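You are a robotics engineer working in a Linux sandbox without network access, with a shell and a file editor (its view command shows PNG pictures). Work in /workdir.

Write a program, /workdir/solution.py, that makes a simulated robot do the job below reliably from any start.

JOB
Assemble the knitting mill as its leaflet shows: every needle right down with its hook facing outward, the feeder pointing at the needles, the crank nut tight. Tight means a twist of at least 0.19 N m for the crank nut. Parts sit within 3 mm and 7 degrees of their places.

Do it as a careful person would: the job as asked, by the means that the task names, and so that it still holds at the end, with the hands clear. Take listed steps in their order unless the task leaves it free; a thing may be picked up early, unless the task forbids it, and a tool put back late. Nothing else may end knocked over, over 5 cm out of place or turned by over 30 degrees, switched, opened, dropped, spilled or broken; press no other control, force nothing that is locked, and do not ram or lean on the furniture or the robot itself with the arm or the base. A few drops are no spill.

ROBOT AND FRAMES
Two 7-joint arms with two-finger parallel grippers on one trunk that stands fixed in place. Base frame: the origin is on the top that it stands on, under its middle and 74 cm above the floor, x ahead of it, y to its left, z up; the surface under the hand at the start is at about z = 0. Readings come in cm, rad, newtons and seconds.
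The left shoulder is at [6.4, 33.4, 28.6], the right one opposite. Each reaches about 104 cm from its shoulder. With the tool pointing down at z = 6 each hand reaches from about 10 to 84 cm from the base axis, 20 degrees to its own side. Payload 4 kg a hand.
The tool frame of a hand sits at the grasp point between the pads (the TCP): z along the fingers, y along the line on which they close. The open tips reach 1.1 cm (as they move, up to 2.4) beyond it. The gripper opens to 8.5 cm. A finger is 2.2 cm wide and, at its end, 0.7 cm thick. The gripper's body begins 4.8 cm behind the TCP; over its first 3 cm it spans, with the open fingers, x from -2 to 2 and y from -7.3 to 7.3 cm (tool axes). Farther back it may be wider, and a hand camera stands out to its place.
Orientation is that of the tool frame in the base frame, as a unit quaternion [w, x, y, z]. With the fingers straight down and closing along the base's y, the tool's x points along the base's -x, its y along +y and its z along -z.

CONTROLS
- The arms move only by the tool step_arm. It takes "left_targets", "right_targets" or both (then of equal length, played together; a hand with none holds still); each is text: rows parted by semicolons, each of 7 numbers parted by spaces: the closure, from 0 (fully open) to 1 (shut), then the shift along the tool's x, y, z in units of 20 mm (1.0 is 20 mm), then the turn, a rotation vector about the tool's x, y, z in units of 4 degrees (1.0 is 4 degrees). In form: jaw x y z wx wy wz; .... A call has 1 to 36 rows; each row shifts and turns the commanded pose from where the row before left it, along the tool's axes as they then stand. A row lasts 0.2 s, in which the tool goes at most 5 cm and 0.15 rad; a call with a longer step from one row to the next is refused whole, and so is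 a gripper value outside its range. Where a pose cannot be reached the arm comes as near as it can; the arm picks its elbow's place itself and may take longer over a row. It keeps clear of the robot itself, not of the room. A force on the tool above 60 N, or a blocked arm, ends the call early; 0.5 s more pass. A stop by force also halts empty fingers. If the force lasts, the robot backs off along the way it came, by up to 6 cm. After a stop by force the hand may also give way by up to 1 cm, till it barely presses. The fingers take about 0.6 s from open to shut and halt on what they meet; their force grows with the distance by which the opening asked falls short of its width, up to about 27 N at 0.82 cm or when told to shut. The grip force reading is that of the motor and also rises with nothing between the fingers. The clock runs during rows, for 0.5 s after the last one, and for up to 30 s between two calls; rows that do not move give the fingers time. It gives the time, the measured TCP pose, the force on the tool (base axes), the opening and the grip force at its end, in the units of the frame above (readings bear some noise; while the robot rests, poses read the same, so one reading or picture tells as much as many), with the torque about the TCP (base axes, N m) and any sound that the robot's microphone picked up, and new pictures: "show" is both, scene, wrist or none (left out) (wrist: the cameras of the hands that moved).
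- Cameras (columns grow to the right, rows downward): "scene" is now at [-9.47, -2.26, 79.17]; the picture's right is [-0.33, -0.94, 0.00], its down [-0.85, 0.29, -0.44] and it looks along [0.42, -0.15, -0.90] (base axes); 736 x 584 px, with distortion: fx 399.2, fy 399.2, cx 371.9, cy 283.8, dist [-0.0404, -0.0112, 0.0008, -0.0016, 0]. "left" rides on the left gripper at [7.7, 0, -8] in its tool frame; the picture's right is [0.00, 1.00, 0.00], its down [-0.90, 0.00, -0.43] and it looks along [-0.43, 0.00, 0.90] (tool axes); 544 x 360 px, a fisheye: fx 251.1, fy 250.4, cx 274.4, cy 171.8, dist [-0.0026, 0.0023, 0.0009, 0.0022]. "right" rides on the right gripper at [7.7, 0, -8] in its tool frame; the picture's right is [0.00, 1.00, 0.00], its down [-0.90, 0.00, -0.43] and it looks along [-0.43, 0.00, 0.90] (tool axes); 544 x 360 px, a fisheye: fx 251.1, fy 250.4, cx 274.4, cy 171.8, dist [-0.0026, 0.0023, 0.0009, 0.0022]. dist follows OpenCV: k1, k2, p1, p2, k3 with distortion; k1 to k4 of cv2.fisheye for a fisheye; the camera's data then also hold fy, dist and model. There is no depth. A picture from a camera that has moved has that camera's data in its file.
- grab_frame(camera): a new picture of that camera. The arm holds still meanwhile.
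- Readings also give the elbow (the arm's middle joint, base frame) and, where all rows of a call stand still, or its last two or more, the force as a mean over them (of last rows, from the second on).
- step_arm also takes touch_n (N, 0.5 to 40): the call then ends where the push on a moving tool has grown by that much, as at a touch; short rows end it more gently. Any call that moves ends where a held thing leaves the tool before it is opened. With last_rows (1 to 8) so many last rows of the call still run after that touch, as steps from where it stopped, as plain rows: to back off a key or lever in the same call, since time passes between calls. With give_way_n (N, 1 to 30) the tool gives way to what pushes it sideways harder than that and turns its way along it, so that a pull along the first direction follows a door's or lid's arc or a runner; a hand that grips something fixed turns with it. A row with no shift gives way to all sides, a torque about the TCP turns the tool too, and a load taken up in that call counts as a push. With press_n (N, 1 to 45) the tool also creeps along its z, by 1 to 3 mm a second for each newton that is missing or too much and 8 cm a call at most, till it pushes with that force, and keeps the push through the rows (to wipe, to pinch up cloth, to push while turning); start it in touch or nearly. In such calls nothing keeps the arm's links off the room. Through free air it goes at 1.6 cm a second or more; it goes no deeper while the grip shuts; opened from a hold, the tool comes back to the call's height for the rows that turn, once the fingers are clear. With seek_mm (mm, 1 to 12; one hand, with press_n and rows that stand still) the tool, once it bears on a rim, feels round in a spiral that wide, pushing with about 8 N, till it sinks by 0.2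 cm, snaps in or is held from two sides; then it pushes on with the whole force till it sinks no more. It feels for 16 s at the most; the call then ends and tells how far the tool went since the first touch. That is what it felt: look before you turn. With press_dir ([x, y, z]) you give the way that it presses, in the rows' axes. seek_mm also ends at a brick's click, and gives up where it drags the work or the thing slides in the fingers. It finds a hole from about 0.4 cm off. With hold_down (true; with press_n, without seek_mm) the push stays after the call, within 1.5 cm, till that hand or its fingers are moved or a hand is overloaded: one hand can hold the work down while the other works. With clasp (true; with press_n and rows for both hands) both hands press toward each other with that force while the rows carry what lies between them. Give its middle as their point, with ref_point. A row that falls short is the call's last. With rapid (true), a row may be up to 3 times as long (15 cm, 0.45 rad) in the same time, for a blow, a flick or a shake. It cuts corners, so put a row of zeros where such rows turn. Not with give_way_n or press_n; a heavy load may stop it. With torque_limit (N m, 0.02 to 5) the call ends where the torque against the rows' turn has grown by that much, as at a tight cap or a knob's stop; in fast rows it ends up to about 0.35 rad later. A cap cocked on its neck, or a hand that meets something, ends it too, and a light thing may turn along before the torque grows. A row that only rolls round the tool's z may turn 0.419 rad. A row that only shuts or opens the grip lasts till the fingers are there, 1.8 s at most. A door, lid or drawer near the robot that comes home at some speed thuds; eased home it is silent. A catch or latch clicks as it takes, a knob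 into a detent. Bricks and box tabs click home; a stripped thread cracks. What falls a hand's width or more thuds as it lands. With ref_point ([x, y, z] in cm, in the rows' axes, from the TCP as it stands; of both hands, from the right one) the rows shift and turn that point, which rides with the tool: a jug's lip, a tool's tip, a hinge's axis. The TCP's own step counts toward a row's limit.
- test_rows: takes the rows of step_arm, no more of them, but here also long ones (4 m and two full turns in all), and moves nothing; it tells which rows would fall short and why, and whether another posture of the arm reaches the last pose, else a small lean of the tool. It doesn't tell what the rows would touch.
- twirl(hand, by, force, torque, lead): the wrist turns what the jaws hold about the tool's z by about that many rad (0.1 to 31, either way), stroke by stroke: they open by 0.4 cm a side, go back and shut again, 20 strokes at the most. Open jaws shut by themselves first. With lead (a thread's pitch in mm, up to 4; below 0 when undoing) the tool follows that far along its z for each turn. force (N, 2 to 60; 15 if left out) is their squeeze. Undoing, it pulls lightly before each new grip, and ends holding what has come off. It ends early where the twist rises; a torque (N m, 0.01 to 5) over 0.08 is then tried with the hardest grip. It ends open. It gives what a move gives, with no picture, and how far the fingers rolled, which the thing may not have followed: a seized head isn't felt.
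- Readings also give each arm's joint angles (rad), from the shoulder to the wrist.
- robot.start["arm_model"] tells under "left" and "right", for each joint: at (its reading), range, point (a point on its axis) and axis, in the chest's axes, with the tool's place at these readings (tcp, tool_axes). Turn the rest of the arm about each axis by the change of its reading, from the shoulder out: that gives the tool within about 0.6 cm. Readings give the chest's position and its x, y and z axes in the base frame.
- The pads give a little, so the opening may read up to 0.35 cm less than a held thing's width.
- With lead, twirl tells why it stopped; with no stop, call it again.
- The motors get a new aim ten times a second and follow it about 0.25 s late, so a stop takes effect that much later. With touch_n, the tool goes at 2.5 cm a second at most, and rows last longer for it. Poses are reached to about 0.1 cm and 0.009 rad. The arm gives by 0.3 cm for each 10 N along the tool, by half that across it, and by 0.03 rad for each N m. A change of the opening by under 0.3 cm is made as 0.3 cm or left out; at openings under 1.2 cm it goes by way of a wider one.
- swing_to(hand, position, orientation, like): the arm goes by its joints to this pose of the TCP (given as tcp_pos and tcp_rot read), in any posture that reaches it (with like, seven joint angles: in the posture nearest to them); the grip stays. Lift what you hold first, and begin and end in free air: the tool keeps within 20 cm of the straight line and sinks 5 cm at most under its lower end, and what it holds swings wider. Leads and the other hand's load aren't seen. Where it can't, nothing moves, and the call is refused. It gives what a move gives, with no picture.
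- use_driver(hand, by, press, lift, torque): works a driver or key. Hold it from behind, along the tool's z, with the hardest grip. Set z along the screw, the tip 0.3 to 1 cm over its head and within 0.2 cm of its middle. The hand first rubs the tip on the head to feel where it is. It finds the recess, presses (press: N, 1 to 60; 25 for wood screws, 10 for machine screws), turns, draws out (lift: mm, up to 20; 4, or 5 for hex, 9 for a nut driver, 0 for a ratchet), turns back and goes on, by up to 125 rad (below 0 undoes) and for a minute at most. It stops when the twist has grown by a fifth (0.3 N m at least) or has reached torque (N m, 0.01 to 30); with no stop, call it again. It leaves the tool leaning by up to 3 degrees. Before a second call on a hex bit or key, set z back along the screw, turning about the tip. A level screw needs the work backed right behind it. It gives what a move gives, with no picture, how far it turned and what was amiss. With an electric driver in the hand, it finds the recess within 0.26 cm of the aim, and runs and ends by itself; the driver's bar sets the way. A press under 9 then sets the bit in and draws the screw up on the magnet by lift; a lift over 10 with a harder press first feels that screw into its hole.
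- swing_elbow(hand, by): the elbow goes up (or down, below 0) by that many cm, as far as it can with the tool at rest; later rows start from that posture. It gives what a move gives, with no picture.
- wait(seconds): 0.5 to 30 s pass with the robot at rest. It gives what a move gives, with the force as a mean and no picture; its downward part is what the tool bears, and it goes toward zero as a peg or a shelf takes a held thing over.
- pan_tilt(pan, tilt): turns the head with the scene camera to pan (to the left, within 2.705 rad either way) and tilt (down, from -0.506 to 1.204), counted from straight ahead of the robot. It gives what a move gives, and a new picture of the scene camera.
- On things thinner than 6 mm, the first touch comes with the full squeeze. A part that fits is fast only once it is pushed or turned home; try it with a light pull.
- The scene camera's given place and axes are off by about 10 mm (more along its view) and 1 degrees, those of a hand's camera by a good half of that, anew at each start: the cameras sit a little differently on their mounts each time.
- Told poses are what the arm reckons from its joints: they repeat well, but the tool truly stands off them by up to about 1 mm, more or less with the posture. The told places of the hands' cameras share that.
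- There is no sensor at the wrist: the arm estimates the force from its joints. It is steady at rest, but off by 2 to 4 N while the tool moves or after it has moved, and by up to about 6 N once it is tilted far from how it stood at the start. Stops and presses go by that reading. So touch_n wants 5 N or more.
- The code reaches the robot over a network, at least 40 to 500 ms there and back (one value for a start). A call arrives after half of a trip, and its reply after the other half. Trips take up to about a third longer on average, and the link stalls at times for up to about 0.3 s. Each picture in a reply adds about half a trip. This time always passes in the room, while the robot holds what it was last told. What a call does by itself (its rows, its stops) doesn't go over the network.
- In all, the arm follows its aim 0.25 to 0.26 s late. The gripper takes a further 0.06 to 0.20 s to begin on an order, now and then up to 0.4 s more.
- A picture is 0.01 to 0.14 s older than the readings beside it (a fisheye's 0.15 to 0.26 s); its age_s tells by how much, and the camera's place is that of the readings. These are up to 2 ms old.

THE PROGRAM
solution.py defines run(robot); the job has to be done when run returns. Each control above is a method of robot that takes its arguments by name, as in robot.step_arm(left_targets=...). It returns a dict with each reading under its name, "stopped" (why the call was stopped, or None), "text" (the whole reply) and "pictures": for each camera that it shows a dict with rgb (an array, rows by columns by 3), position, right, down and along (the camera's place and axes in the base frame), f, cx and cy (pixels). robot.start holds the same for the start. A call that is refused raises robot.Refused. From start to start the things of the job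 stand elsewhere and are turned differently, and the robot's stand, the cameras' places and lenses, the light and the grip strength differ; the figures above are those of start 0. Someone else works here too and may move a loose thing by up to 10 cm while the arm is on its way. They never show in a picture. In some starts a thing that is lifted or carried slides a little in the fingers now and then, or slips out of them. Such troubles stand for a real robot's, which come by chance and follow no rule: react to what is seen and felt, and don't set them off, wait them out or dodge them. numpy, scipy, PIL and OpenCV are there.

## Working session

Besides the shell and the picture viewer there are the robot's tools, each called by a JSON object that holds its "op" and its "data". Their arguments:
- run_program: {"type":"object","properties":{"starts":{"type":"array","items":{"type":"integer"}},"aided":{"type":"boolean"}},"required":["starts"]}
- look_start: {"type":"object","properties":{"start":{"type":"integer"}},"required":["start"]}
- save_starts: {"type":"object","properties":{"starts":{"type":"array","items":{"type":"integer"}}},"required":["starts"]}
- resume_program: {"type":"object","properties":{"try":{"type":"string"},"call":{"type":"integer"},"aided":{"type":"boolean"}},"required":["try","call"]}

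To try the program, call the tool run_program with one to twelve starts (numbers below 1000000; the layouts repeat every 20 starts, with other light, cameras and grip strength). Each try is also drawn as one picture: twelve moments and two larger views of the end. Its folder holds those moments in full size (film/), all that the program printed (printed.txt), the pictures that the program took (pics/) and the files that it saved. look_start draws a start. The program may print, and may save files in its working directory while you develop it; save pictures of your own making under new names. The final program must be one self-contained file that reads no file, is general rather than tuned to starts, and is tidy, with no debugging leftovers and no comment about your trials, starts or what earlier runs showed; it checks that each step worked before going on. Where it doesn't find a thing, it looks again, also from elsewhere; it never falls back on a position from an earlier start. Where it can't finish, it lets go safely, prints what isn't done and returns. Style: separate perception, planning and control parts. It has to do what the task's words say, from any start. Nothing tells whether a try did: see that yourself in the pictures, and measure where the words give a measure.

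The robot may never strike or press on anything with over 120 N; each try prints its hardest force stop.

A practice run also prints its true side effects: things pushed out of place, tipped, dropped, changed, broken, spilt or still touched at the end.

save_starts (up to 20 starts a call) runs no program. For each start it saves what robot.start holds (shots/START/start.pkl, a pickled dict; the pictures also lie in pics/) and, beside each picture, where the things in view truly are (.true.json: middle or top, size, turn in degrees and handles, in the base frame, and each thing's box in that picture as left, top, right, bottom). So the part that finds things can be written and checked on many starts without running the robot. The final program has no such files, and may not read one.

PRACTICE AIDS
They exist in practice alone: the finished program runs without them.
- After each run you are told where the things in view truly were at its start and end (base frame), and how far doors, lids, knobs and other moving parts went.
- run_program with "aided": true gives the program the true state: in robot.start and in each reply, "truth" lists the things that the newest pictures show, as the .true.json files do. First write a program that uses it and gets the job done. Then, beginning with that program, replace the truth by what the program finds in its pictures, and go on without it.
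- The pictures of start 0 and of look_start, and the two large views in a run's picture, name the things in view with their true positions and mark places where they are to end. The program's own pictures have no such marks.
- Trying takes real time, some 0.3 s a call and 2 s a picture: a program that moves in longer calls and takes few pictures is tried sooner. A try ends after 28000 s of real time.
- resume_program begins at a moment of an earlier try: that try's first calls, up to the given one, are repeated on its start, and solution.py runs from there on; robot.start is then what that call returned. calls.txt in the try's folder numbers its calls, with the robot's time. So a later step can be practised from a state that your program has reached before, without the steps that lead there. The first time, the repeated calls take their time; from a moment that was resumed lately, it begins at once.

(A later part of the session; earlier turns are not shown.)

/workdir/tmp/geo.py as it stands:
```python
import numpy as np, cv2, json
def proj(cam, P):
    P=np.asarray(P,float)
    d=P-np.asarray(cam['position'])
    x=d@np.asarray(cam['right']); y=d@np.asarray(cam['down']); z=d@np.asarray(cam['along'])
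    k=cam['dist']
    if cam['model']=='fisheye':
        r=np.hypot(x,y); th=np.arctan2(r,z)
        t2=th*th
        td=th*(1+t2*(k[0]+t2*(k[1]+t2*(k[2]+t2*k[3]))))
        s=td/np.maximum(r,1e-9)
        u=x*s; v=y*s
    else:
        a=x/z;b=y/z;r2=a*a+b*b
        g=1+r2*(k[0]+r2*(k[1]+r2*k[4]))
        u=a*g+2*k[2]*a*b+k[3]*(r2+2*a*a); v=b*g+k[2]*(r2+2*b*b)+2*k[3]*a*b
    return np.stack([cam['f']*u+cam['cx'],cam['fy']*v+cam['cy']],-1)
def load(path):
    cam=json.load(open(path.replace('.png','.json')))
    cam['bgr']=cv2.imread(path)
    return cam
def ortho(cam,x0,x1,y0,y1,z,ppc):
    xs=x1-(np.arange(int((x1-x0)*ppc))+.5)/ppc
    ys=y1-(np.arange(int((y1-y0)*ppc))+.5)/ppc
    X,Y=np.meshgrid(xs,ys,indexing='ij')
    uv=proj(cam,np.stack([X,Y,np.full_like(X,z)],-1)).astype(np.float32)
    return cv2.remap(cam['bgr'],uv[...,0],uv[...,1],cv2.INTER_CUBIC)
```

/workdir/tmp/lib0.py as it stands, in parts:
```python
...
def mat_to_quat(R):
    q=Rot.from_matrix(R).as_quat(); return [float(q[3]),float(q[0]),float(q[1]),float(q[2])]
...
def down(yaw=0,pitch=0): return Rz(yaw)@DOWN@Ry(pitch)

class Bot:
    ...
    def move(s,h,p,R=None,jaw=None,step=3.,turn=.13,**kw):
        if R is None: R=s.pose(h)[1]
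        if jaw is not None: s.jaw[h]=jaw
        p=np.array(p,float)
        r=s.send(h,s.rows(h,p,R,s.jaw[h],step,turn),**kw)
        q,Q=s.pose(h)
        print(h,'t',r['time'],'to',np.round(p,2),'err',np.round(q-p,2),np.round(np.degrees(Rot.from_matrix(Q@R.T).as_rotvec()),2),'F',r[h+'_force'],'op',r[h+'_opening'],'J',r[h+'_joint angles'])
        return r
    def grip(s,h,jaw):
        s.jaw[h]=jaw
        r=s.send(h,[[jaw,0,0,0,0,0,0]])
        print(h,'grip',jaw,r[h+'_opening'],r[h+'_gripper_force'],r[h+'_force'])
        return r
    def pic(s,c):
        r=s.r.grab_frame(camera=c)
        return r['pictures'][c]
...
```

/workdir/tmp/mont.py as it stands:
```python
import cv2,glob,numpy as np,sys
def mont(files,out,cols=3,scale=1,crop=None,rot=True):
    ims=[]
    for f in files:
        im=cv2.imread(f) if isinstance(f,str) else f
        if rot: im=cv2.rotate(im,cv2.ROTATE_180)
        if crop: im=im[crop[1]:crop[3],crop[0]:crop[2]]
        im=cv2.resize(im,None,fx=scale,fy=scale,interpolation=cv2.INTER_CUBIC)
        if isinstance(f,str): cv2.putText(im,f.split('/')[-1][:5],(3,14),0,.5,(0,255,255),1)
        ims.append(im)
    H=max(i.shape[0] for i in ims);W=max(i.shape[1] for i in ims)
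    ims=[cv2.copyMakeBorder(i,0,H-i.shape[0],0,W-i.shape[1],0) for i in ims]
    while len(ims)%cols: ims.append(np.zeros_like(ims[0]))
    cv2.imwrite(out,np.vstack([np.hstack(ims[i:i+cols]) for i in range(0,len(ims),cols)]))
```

View /workdir/tmp/a.png

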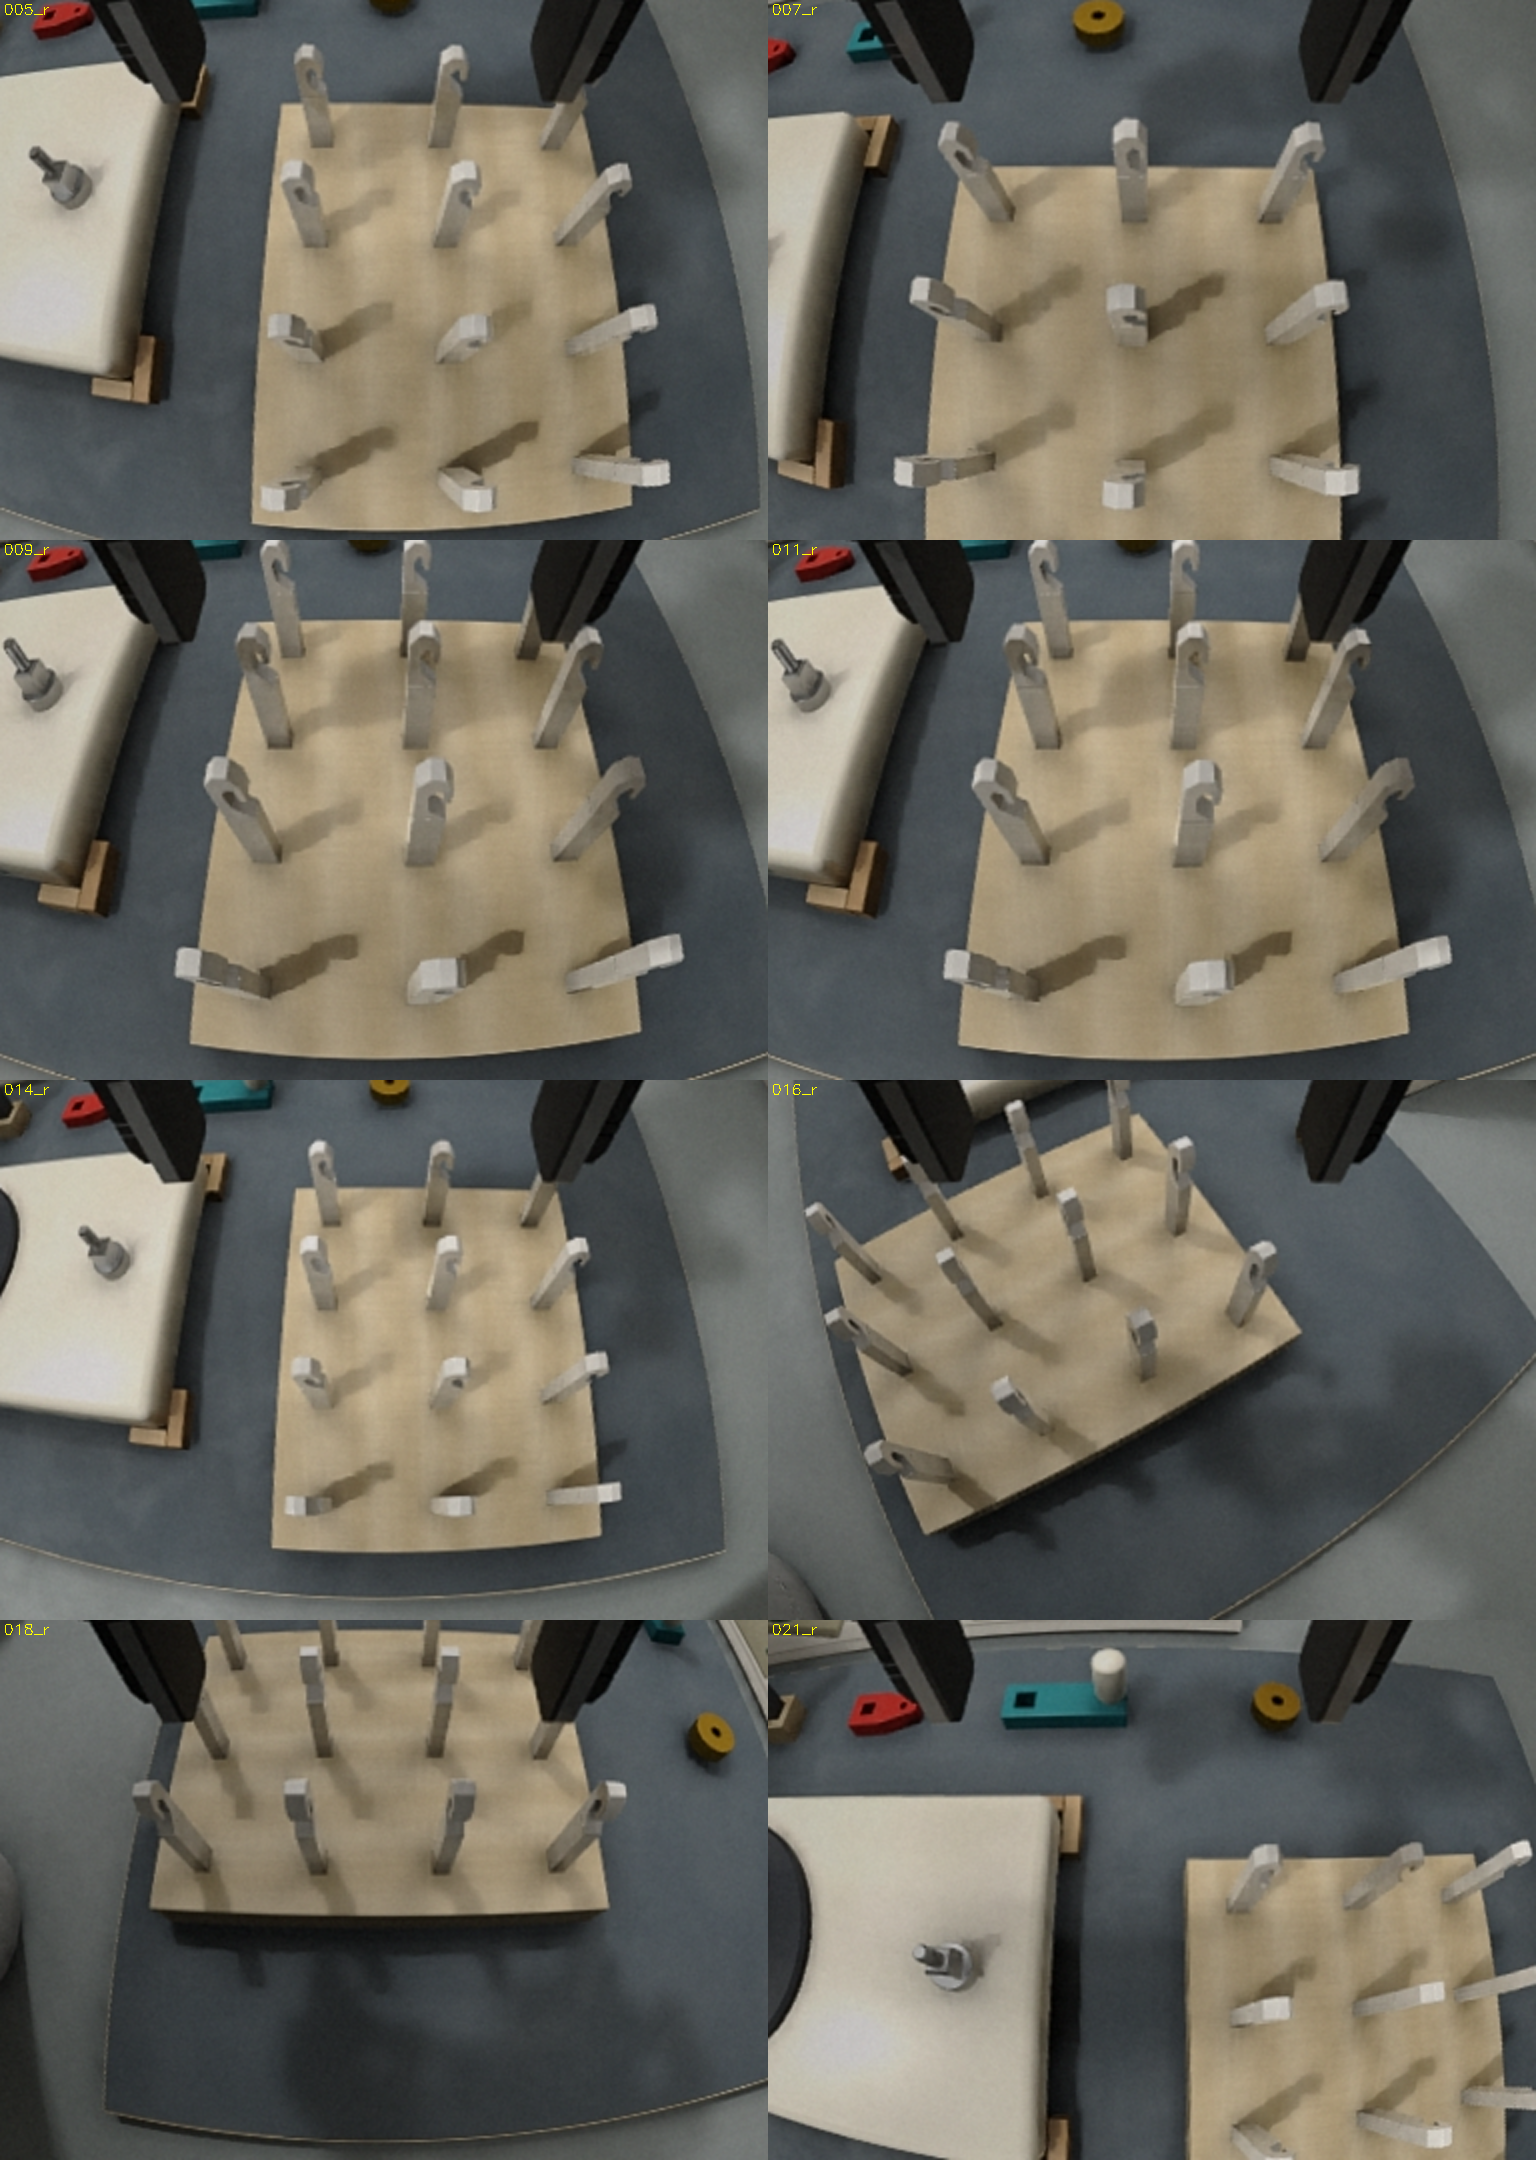

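View /workdir/tmp/b.png

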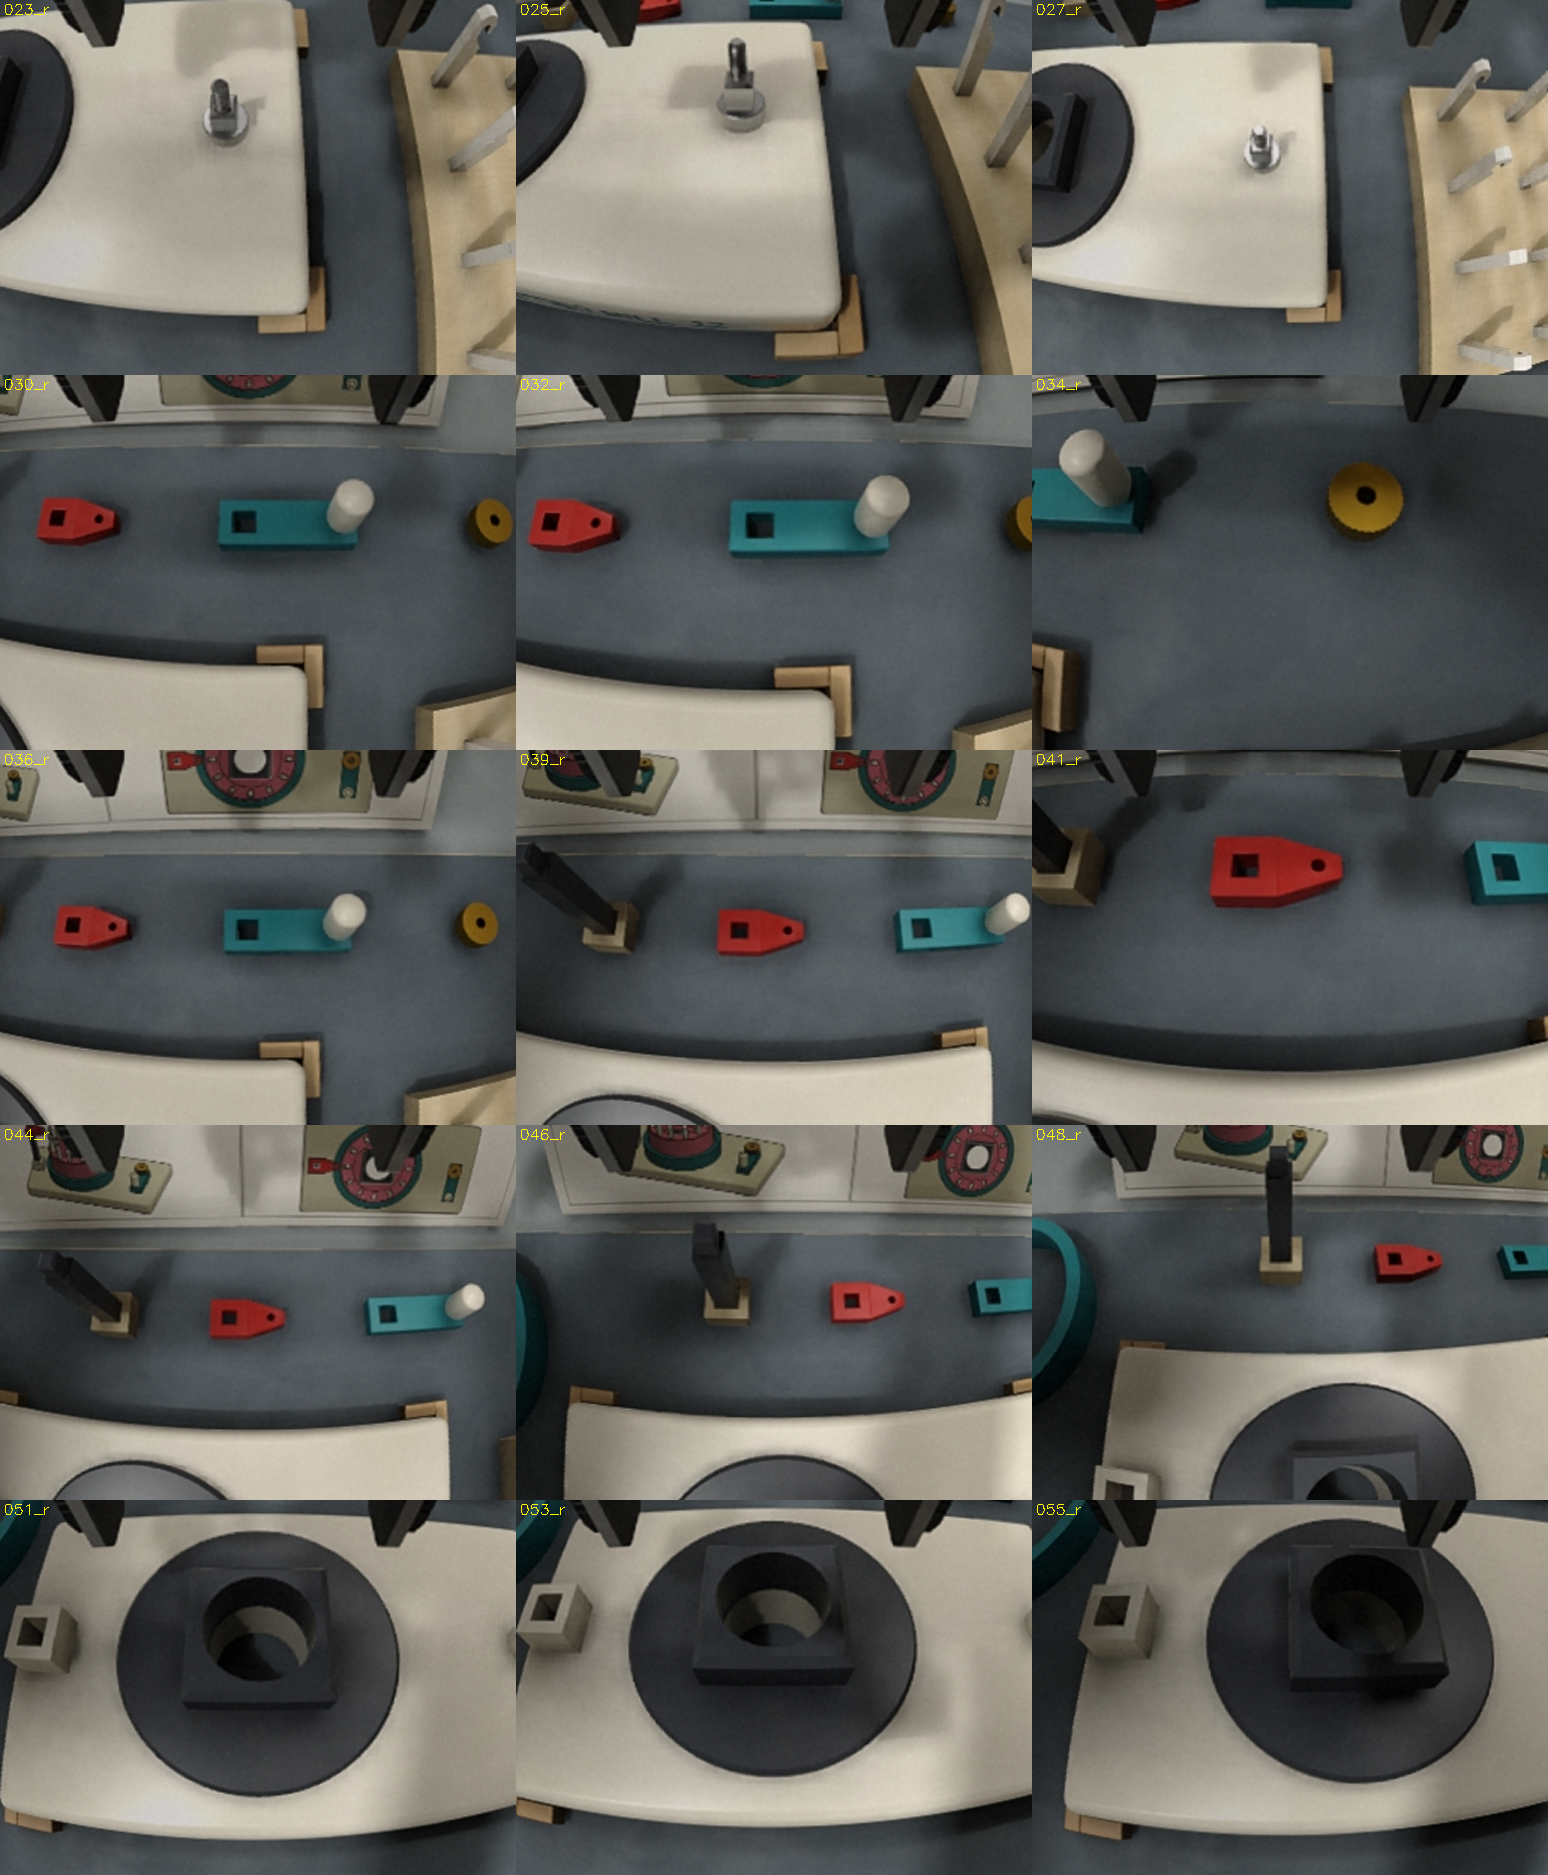

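View /workdir/tmp/c.png

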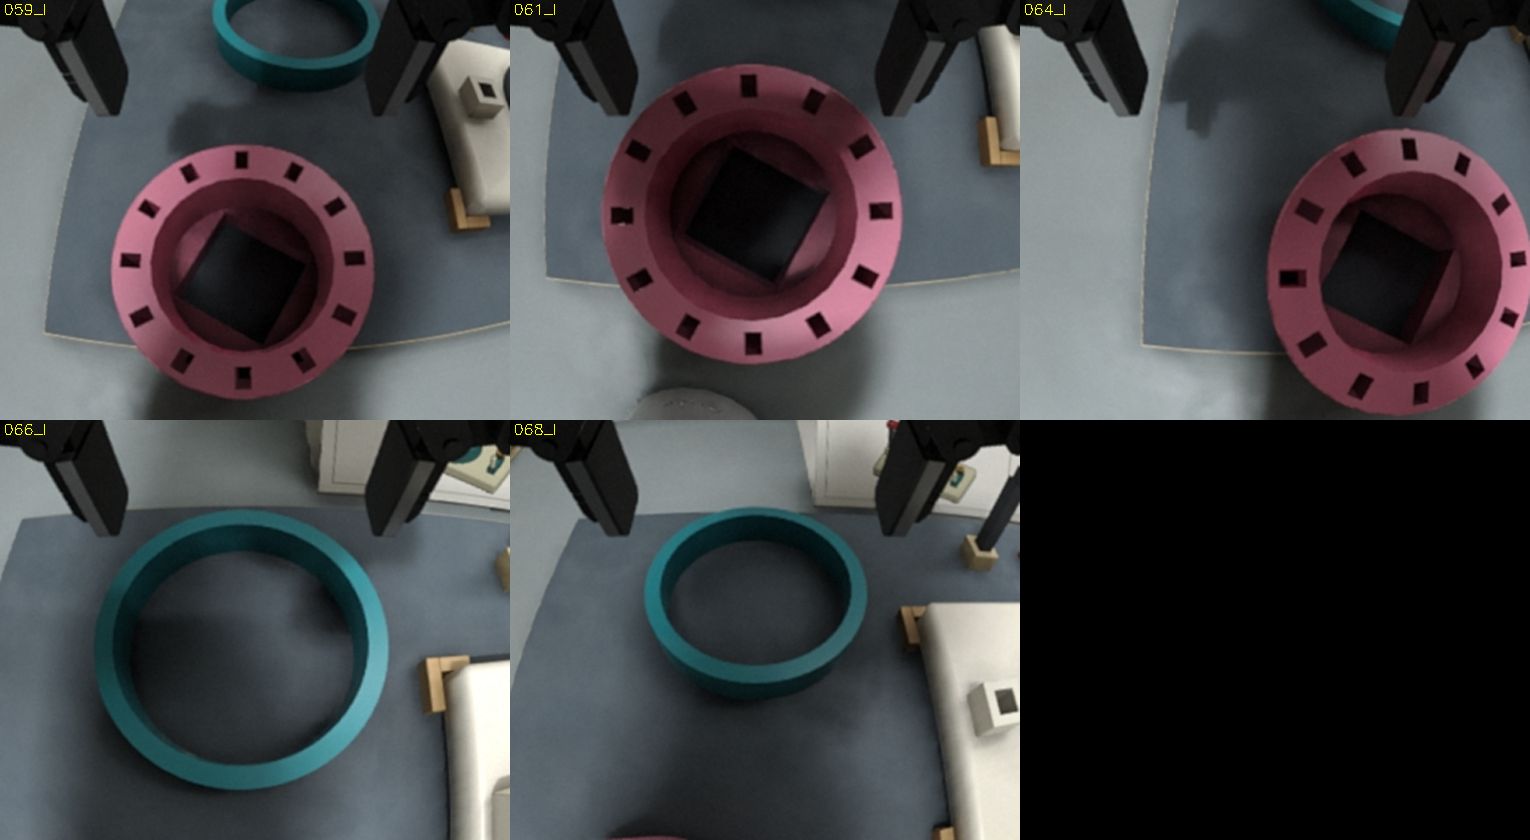

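```bash
cd /workdir; python3 -c "
import sys; sys.path.insert(0,'tmp')
from geo import *
from mont import *
ims=[]
for i in range(20):
  for h in ['left','right']:
    im=cv2.imread(f'shots/{i}/pics/000_{h}.png')
    c=im[200:300,120:220]
    c=cv2.resize(c,None,fx=1.9,fy=1.9,interpolation=cv2.INTER_NEAREST)
    cv2.putText(c,f'{i}{h[0]}',(3,14),0,.5,(0,255,255),1)
    ims.append(c)
mont(ims,'tmp/a.png',8,1,None,False)
a=cv2.imread('runs/003_start2/pics/061_left.png')[140:240,160:260]
b=cv2.imread('runs/003_start2/pics/025_right.png')[150:250,240:340]
c=cv2.imread('runs/003_start2/pics/041_right.png')[120:220,230:330]
cv2.imwrite('tmp/b.png',cv2.resize(np.hstack([a,b,c])[::-1,::-1],None,fx=5,fy=5,interpolation=cv2.INTER_NEAREST))
print(a[30,:,::-1].T[:,5:50])
"
```

```text
[[ 90  89  87  87  88  86  84  84  84  85  97 125 155 172 176 175 174 172
  173 171 171 168 167 167 164 163 164 161 160 158 156 154 151 150 148 146
  146 145 143 144 142 141 139 131 114]
 [ 98  97  97  98  98  96  94  94  93  89  89  95 105 113 112 110 109 108
  108 106 107 106 104 104 100 101 102  99  96  95  94  93  89  87  86  85
   85  84  83  83  82  82  82  76  62]
 [108 106 105 106 106 105 103 103 102  99  99 108 122 130 131 130 130 128
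  129 128 127 125 124 123 120 120 121 119 118 116 113 110 109 106 105 103
  104 102 102 101  99  99  98  90  74]]
```

View /workdir/tmp/a.png

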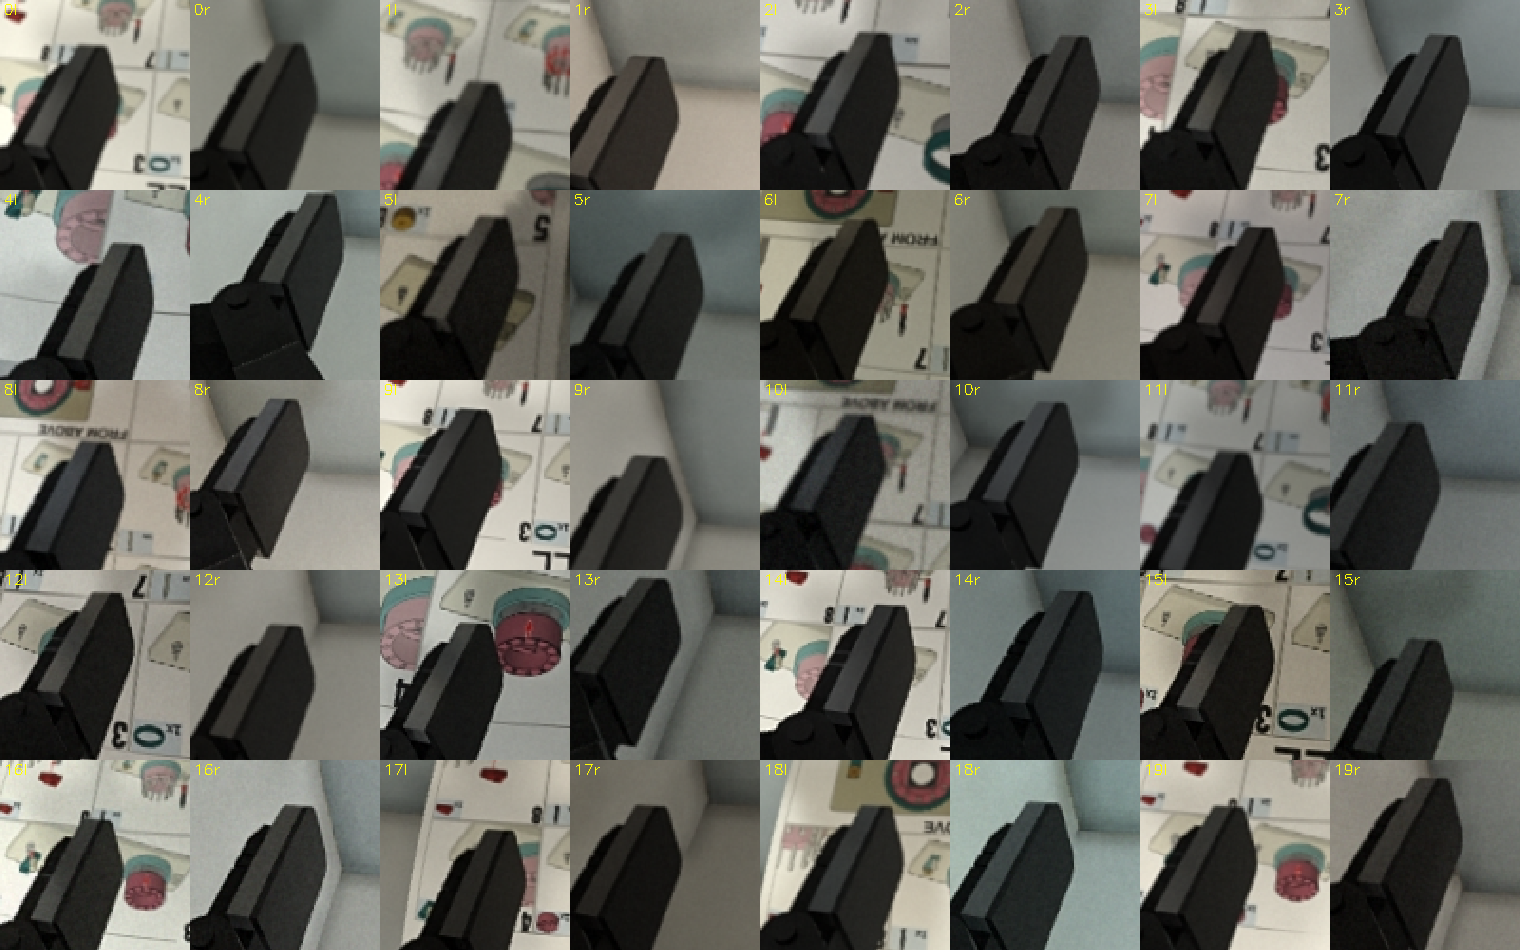

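View /workdir/tmp/b.png

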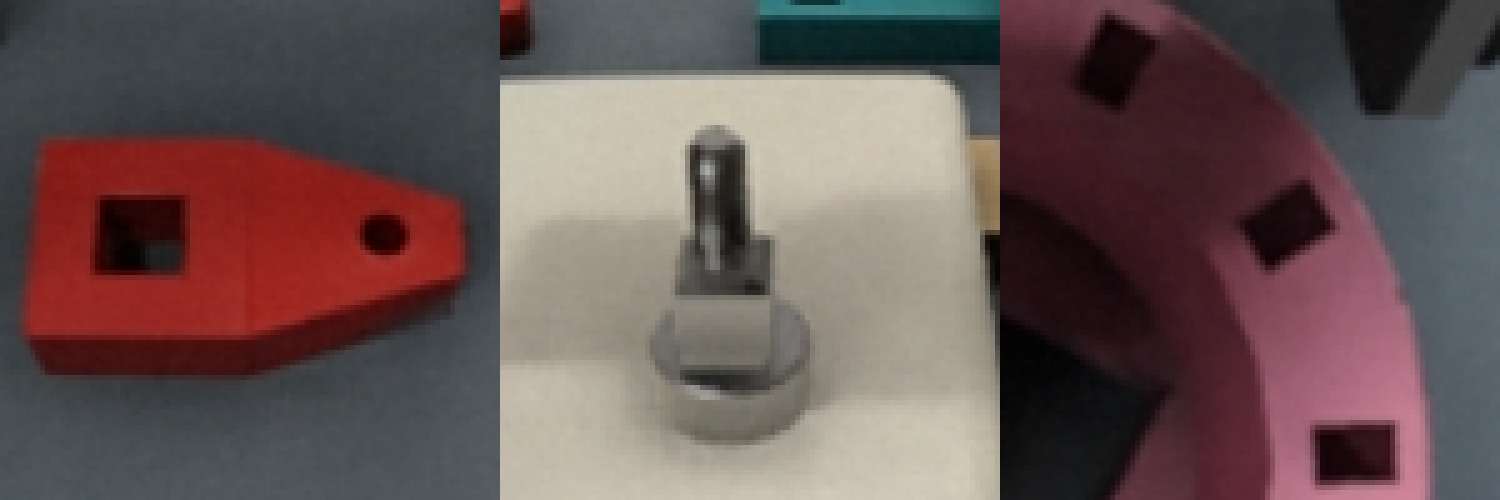

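```bash
cd /workdir
cat > tmp/kin0.py <<'EOF'
class Kin:
    def __init__(s,start,h):
        m=start['arm_model'][h]; c=np.array(start['chest position'])
        s.at=np.array(m['at']); s.lim=np.array(m['range']); s.pt=np.array(m['point'])+c
        s.ax=np.array(m['axis']); s.ax/=np.linalg.norm(s.ax,axis=1)[:,None]
        s.tcp=np.array(m['tcp'])+c; s.R=np.array(m['tool_axes']).T
    def fk(s,q):
        R=np.eye(3);t=np.zeros(3);P=[];A=[]
        for i in range(7):
            P.append(R@s.pt[i]+t);A.append(R@s.ax[i])
            Q=cv2.Rodrigues(s.ax[i]*(q[i]-s.at[i]))[0]
            t=t+R@(s.pt[i]-Q@s.pt[i]);R=R@Q
        return R@s.tcp+t,R@s.R,np.array(P),np.array(A)
    def ik(s,p,R,j3=0.):
        from scipy.optimize import least_squares
        best=None
        az=np.arctan2(p[1]-s.pt[1][1],p[0]-s.pt[1][0])
        for j7 in (-2,0,2):
          for j1 in (az,-az):
            def f(q):
                a,B,_,_=s.fk(q)
                return np.r_[(a-p)/10,Rot.from_matrix(B@R.T).as_rotvec(),.02*(q[2]-j3)]
            r=least_squares(f,[j1,.5,j3,1.5,0,1,j7],bounds=(s.lim[:,0]+.03,s.lim[:,1]-.03))
            if best is None or r.cost<best.cost: best=r
        return best.x,best.cost
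EOF
python3 - <<'EOF'
exec(open('tmp/lib0.py').read()); exec(open('tmp/kin0.py').read())
st=pickle.load(open('shots/2/start.pkl','rb'))
np.set_printoptions(precision=3,suppress=True)
for h in ('left','right'):
    k=Kin(st,h)
    print(k.fk(np.zeros(7)))
    for yaw in (0,90,180,270):
        print(h,yaw,k.ik(np.array([32,3,13.]),down(yaw)))
k=Kin(st,'right')
R=down(90,-65); print(k.ik(np.array([35,-12,22])-R@[7.7,0,-8],R))
EOF
```

```text
(array([  5.975,  32.87 , 133.043]), array([[-1.,  0., -0.],
       [-0., -1., -0.],
       [-0., -0.,  1.]]), array([[  5.99 ,  33.01 ,  15.75 ],
       [  5.989,  33.551,  28.58 ],
       [  5.987,  34.188,  49.617],
       [  5.984,  33.548,  70.658],
       [  5.989,  32.906,  91.504],
       [  5.983,  32.894, 102.093],
       [  5.976,  32.87 , 118.843]]), array([[ 0.,  0., -1.],
       [-0.,  1.,  0.],
       [-0., -0.,  1.],
       [-0.,  1.,  0.],
       [-0., -0.,  1.],
       [-0.,  1.,  0.],
       [-0., -0.,  1.]]))
left 0 (array([ 0.853,  0.441, -0.   ,  1.936, -0.   ,  0.765,  2.288]), np.float64(6.161934574451016e-28))
left 90 (array([ 0.853,  0.441, -0.   ,  1.936, -0.   ,  0.765,  0.718]), np.float64(1.6402672377528775e-30))
left 180 (array([ 0.853,  0.441, -0.   ,  1.936, -0.   ,  0.765, -0.853]), np.float64(1.6065050792034473e-27))
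left 270 (array([ 0.853,  0.441,  0.   ,  1.936, -0.   ,  0.765, -2.424]), np.float64(9.049772180998648e-30))
(array([  5.975, -32.869, 133.045]), array([[-1.,  0.,  0.],
       [-0., -1., -0.],
       [ 0., -0.,  1.]]), array([[  5.99 , -32.99 ,  15.75 ],
       [  5.988, -33.532,  28.58 ],
       [  5.987, -34.16 ,  49.626],
       [  5.99 , -33.528,  70.655],
       [  5.981, -32.894,  91.503],
       [  5.983, -32.879, 102.095],
       [  5.983, -32.862, 118.845]]), array([[ 0.,  0.,  1.],
       [-0.,  1.,  0.],
       [ 0., -0., -1.],
       [-0.,  1.,  0.],
       [-0.,  0., -1.],
       [-0.,  1.,  0.],
       [-0.,  0., -1.]]))
right 0 (array([ 0.942,  0.524, -0.   ,  1.781,  0.   ,  0.837,  2.2  ]), np.float64(1.5806107626962962e-25))
right 90 (array([ 0.942,  0.524, -0.   ,  1.78 ,  0.   ,  0.837, -2.513]), np.float64(2.5191098197434297e-30))
right 180 (array([ 0.942,  0.524, -0.   ,  1.781,  0.   ,  0.837, -0.942]), np.float64(7.392364757723578e-29))
right 270 (array([ 0.942,  0.524, -0.   ,  1.781,  0.   ,  0.837,  0.629]), np.float64(3.5335981675723427e-28))
(array([ 0.115,  0.398, -0.   ,  2.322, -1.484,  1.128, -0.466]), np.float64(5.297177653328911e-29))
```

```bash
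cd /workdir; cat tmp/lib0.py tmp/kin0.py > solution.py; cat >> solution.py <<'EOF'
def run(robot):
    b=Bot(robot)
    K={h:Kin(robot.start,h) for h in ('left','right')}
    def swing(h,p,R):
        q,c=K[h].ik(np.array(p,float),R)
        b.last=robot.swing_to(hand=h,position=[float(v) for v in p],orientation=mat_to_quat(R),like=[float(v) for v in q])
        print('swing',np.round(q,2),c,b.last['time'],b.last[h+'_joint angles'],b.last[h+'_tcp_pos'],b.last['stopped'])
    park={'left':[30,45,30],'right':[30,-45,30]}
    for h in park: b.move(h,park[h],down())
    for h,y0,sg in (('left',0,1),('right',0,-1)):
        swing(h,[32,2,25],down(y0))
        for k in range(7):
            b.move(h,[32,2,13],down(y0+sg*45*k)); b.pic(h)
        for k in range(5,-1,-1):
            b.move(h,[32,2,21],down(y0+sg*54*k)); b.pic(h)
        b.move(h,[31,-5,9],down(sg*0)); b.pic(h)
        b.move(h,[29,-10,9],down(sg*0)); b.pic(h)
        b.move(h,[27,-5,7],down(sg*90)); b.pic(h)
        for j in (.3,.5,.7,.8,.9,1,0):
            b.grip(h,j); b.pic(h)
        b.move(h,[30,-5,25])
        swing(h,park[h],down(sg*90))
    R=down(90,-65)
    swing('right',np.array([35,-10,24])-R@[7.7,0,-8],R)
    swing('left',[35,15,20],down(90))
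    b.pic('right')
    for j in (.3,.6,.85,1):
        b.grip('left',j); b.pic('right')
    b.move('left',[35,15,14],down(90)); b.pic('right')
    b.move('left',[35,15,14],down(180)); b.pic('right')
    b.move('left',[35,15,20],down(180)); b.pic('right')
    b.grip('left',0); b.pic('right')
    b.pic('scene')
EOF
```

```text
(no output)
```

{"op": "run_program", "data": {"starts": [2]}}

```text
start 2: the program ran to its end; ended at 172 s after 120 calls; force stops 0; side effects: none; picture: runs/004_start2/film.png
truly, at the start (base frame, cm): cam ring middle [41.5, 25.1, 2.4], turned -90.0 degrees; needle cylinder middle [21.1, 29.2, 3.9], turned 61.0 degrees; mill needle middle [21.5, -19.9, 5.0], turned -90.0 degrees; mill needle middle [21.5, -24.9, 5.0], turned -90.0 degrees; mill needle middle [21.5, -29.9, 5.0], turned -90.0 degrees; mill needle middle [26.0, -19.9, 5.0], turned -90.0 degrees; mill needle middle [26.0, -24.9, 5.0], turned -90.0 degrees; mill needle middle [26.0, -29.9, 5.0], turned -90.0 degrees; mill needle middle [30.5, -19.9, 5.0], turned -90.0 degrees; mill needle middle [30.5, -24.9, 5.0], turned -90.0 degrees; mill needle middle [30.5, -29.9, 5.0], turned -90.0 degrees; mill needle middle [35.0, -19.9, 5.0], turned -90.0 degrees; mill needle middle [35.0, -24.9, 5.0], turned -90.0 degrees; mill needle middle [35.0, -29.9, 5.0], turned -90.0 degrees; feeder mast middle [46.0, 6.6, 6.0], turned -90.0 degrees; yarn feeder middle [46.0, -1.4, 1.7], turned -90.0 degrees
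truly, at the end (base frame, cm): cam ring middle [41.5, 28.7, 2.4], turned -90.0 degrees; needle cylinder middle [21.1, 32.8, 3.9], turned 61.0 degrees; mill needle middle [21.5, -16.3, 5.0], turned -90.0 degrees; mill needle middle [21.5, -21.3, 5.0], turned -90.0 degrees; mill needle middle [21.5, -26.3, 5.0], turned -90.0 degrees; mill needle middle [26.0, -16.3, 5.0], turned -90.0 degrees; mill needle middle [26.0, -21.3, 5.0], turned -90.0 degrees; mill needle middle [26.0, -26.3, 5.0], turned -90.0 degrees; mill needle middle [30.5, -16.3, 5.0], turned -90.0 degrees; mill needle middle [30.5, -21.3, 5.0], turned -90.0 degrees; mill needle middle [30.4, -26.3, 5.0], turned -90.0 degrees; mill needle middle [35.0, -16.3, 5.0], turned -90.0 degrees; mill needle middle [34.9, -21.3, 5.0], turned -90.0 degrees; mill needle middle [34.9, -26.3, 5.0], turned -90.0 degrees; feeder mast middle [46.0, 10.2, 6.0], turned -90.0 degrees; yarn feeder middle [46.0, 2.1, 1.7], turned -90.0 degrees
.384, 1.121, -0.241]
right t 110.0 to [32.  2. 21.] err [-0.06 -0.04  0.01] [ 0.    0.   -0.23] F [-0.5, 0.1, -0.1] op 8.51 J [1.337, 0.426, 0.578, 1.707, -0.257, 1.084, 0.574]
right t 112.5 to [32.  2. 21.] err [ 0.07  0.03 -0.01] [0.   0.26 0.1 ] F [-1.1, 0.0, 0.8] op 8.51 J [1.169, 0.405, 0.342, 1.693, -0.154, 1.072, 1.422]
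right t 115.0 to [32.  2. 21.] err [ 0.    0.   -0.04] [-0.11 -0.34  0.23] F [-0.6, 0.5, 0.2] op 8.51 J [1.021, 0.393, 0.122, 1.695, -0.049, 1.054, 2.262]
right t 117.0 to [31. -5.  9.] err [-0.07 -0.05  0.04] [-0.23  0.23 -0.23] F [-0.3, -0.2, 0.9] op 8.51 J [0.916, 0.485, 0.103, 2.051, -0.084, 0.614, 2.384]
right t 118.3 to [ 29. -10.   9.] err [-0.07  0.03 -0.06] [ 0.11  0.   -0.23] F [-1.4, 0.6, -0.3] op 8.51 J [0.871, 0.41, 0.113, 2.213, -0.094, 0.524, 2.454]
right t 121.9 to [27. -5.  7.] err [0.42 0.79 0.51] [ 0.32 -0.97  1.3 ] F [2.6, 10.7, 6.9] op 8.51 J [1.34, 0.529, 0.546, 2.147, -0.487, 0.571, 1.15]
right grip 0.3 6.44 9.4 [10.5, 8.3, 14.4]
right grip 0.5 4.28 0.1 [0.0, -0.3, 1.0]
right grip 0.7 2.55 0.0 [0.1, -0.3, 1.0]
right grip 0.8 1.68 0.0 [0.1, -0.2, 1.0]
right grip 0.9 0.76 0.0 [0.0, -0.2, 1.0]
right grip 1 0.0 17.4 [0.1, -0.2, 0.9]
right grip 0 8.51 0.1 [-6.6, 0.8, 1.8]
right t 138.9 to [30. -5. 25.] err [0.2  0.07 0.18] [ 0.   -0.32 -0.08] F [-0.6, 0.8, 0.4] op 8.51 J [1.473, 0.243, 0.764, 1.831, -0.182, 1.14, 0.927]
swing [-0.47 -0.07  0.    1.95  0.    1.26  2.04] 7.333262000042425e-22 144.8 [-0.419, -0.072, 0.049, 1.953, 0.002, 1.264, 2.04] [30.01, -45.05, 30.0] None
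swing [ 0.18  0.35 -0.    2.29 -1.5   1.1  -0.56] 6.647944887385348e-29 153.4 [0.166, 0.346, -0.024, 2.29, -1.501, 1.094, -0.562] [34.99, 0.53, 27.6] None
swing [ 0.55  0.21 -0.    2.   -0.    0.93  1.02] 3.585062806327186e-30 157.4 [0.552, 0.211, -0.005, 2.0, 0.007, 0.929, 1.011] [34.96, 15.01, 19.97] None
left grip 0.3 5.91 0.1 [-1.1, 1.0, 0.1]
left grip 0.6 3.4 0.1 [-1.0, 1.0, -0.1]
left grip 0.85 1.31 0.1 [-0.9, 1.0, 0.1]
left grip 1 0.0 15.8 [-1.0, 1.0, 0.0]
left t 164.7 to [35. 15. 14.] err [-0.06 -0.04  0.01] [0.08 0.24 0.  ] F [0.0, 0.4, 0.5] op 0.0 J [0.541, 0.325, -0.014, 2.091, 0.003, 0.731, 1.016]
left t 168.2 to [35. 15. 14.] err [ 0.08 -0.03  0.04] [-0.23 -0.23  0.11] F [-0.4, 0.1, 2.4] op 0.0 J [0.85, 0.326, 0.38, 2.108, -0.183, 0.733, -0.354]
left t 169.5 to [35. 15. 20.] err [-0.04  0.07  0.06] [ 0.    0.11 -0.23] F [-0.5, -1.0, 2.1] op 0.0 J [0.883, 0.215, 0.4, 2.007, -0.103, 0.941, -0.428]
left grip 0 8.51 0.2 [-0.3, -1.2, 2.2]
```

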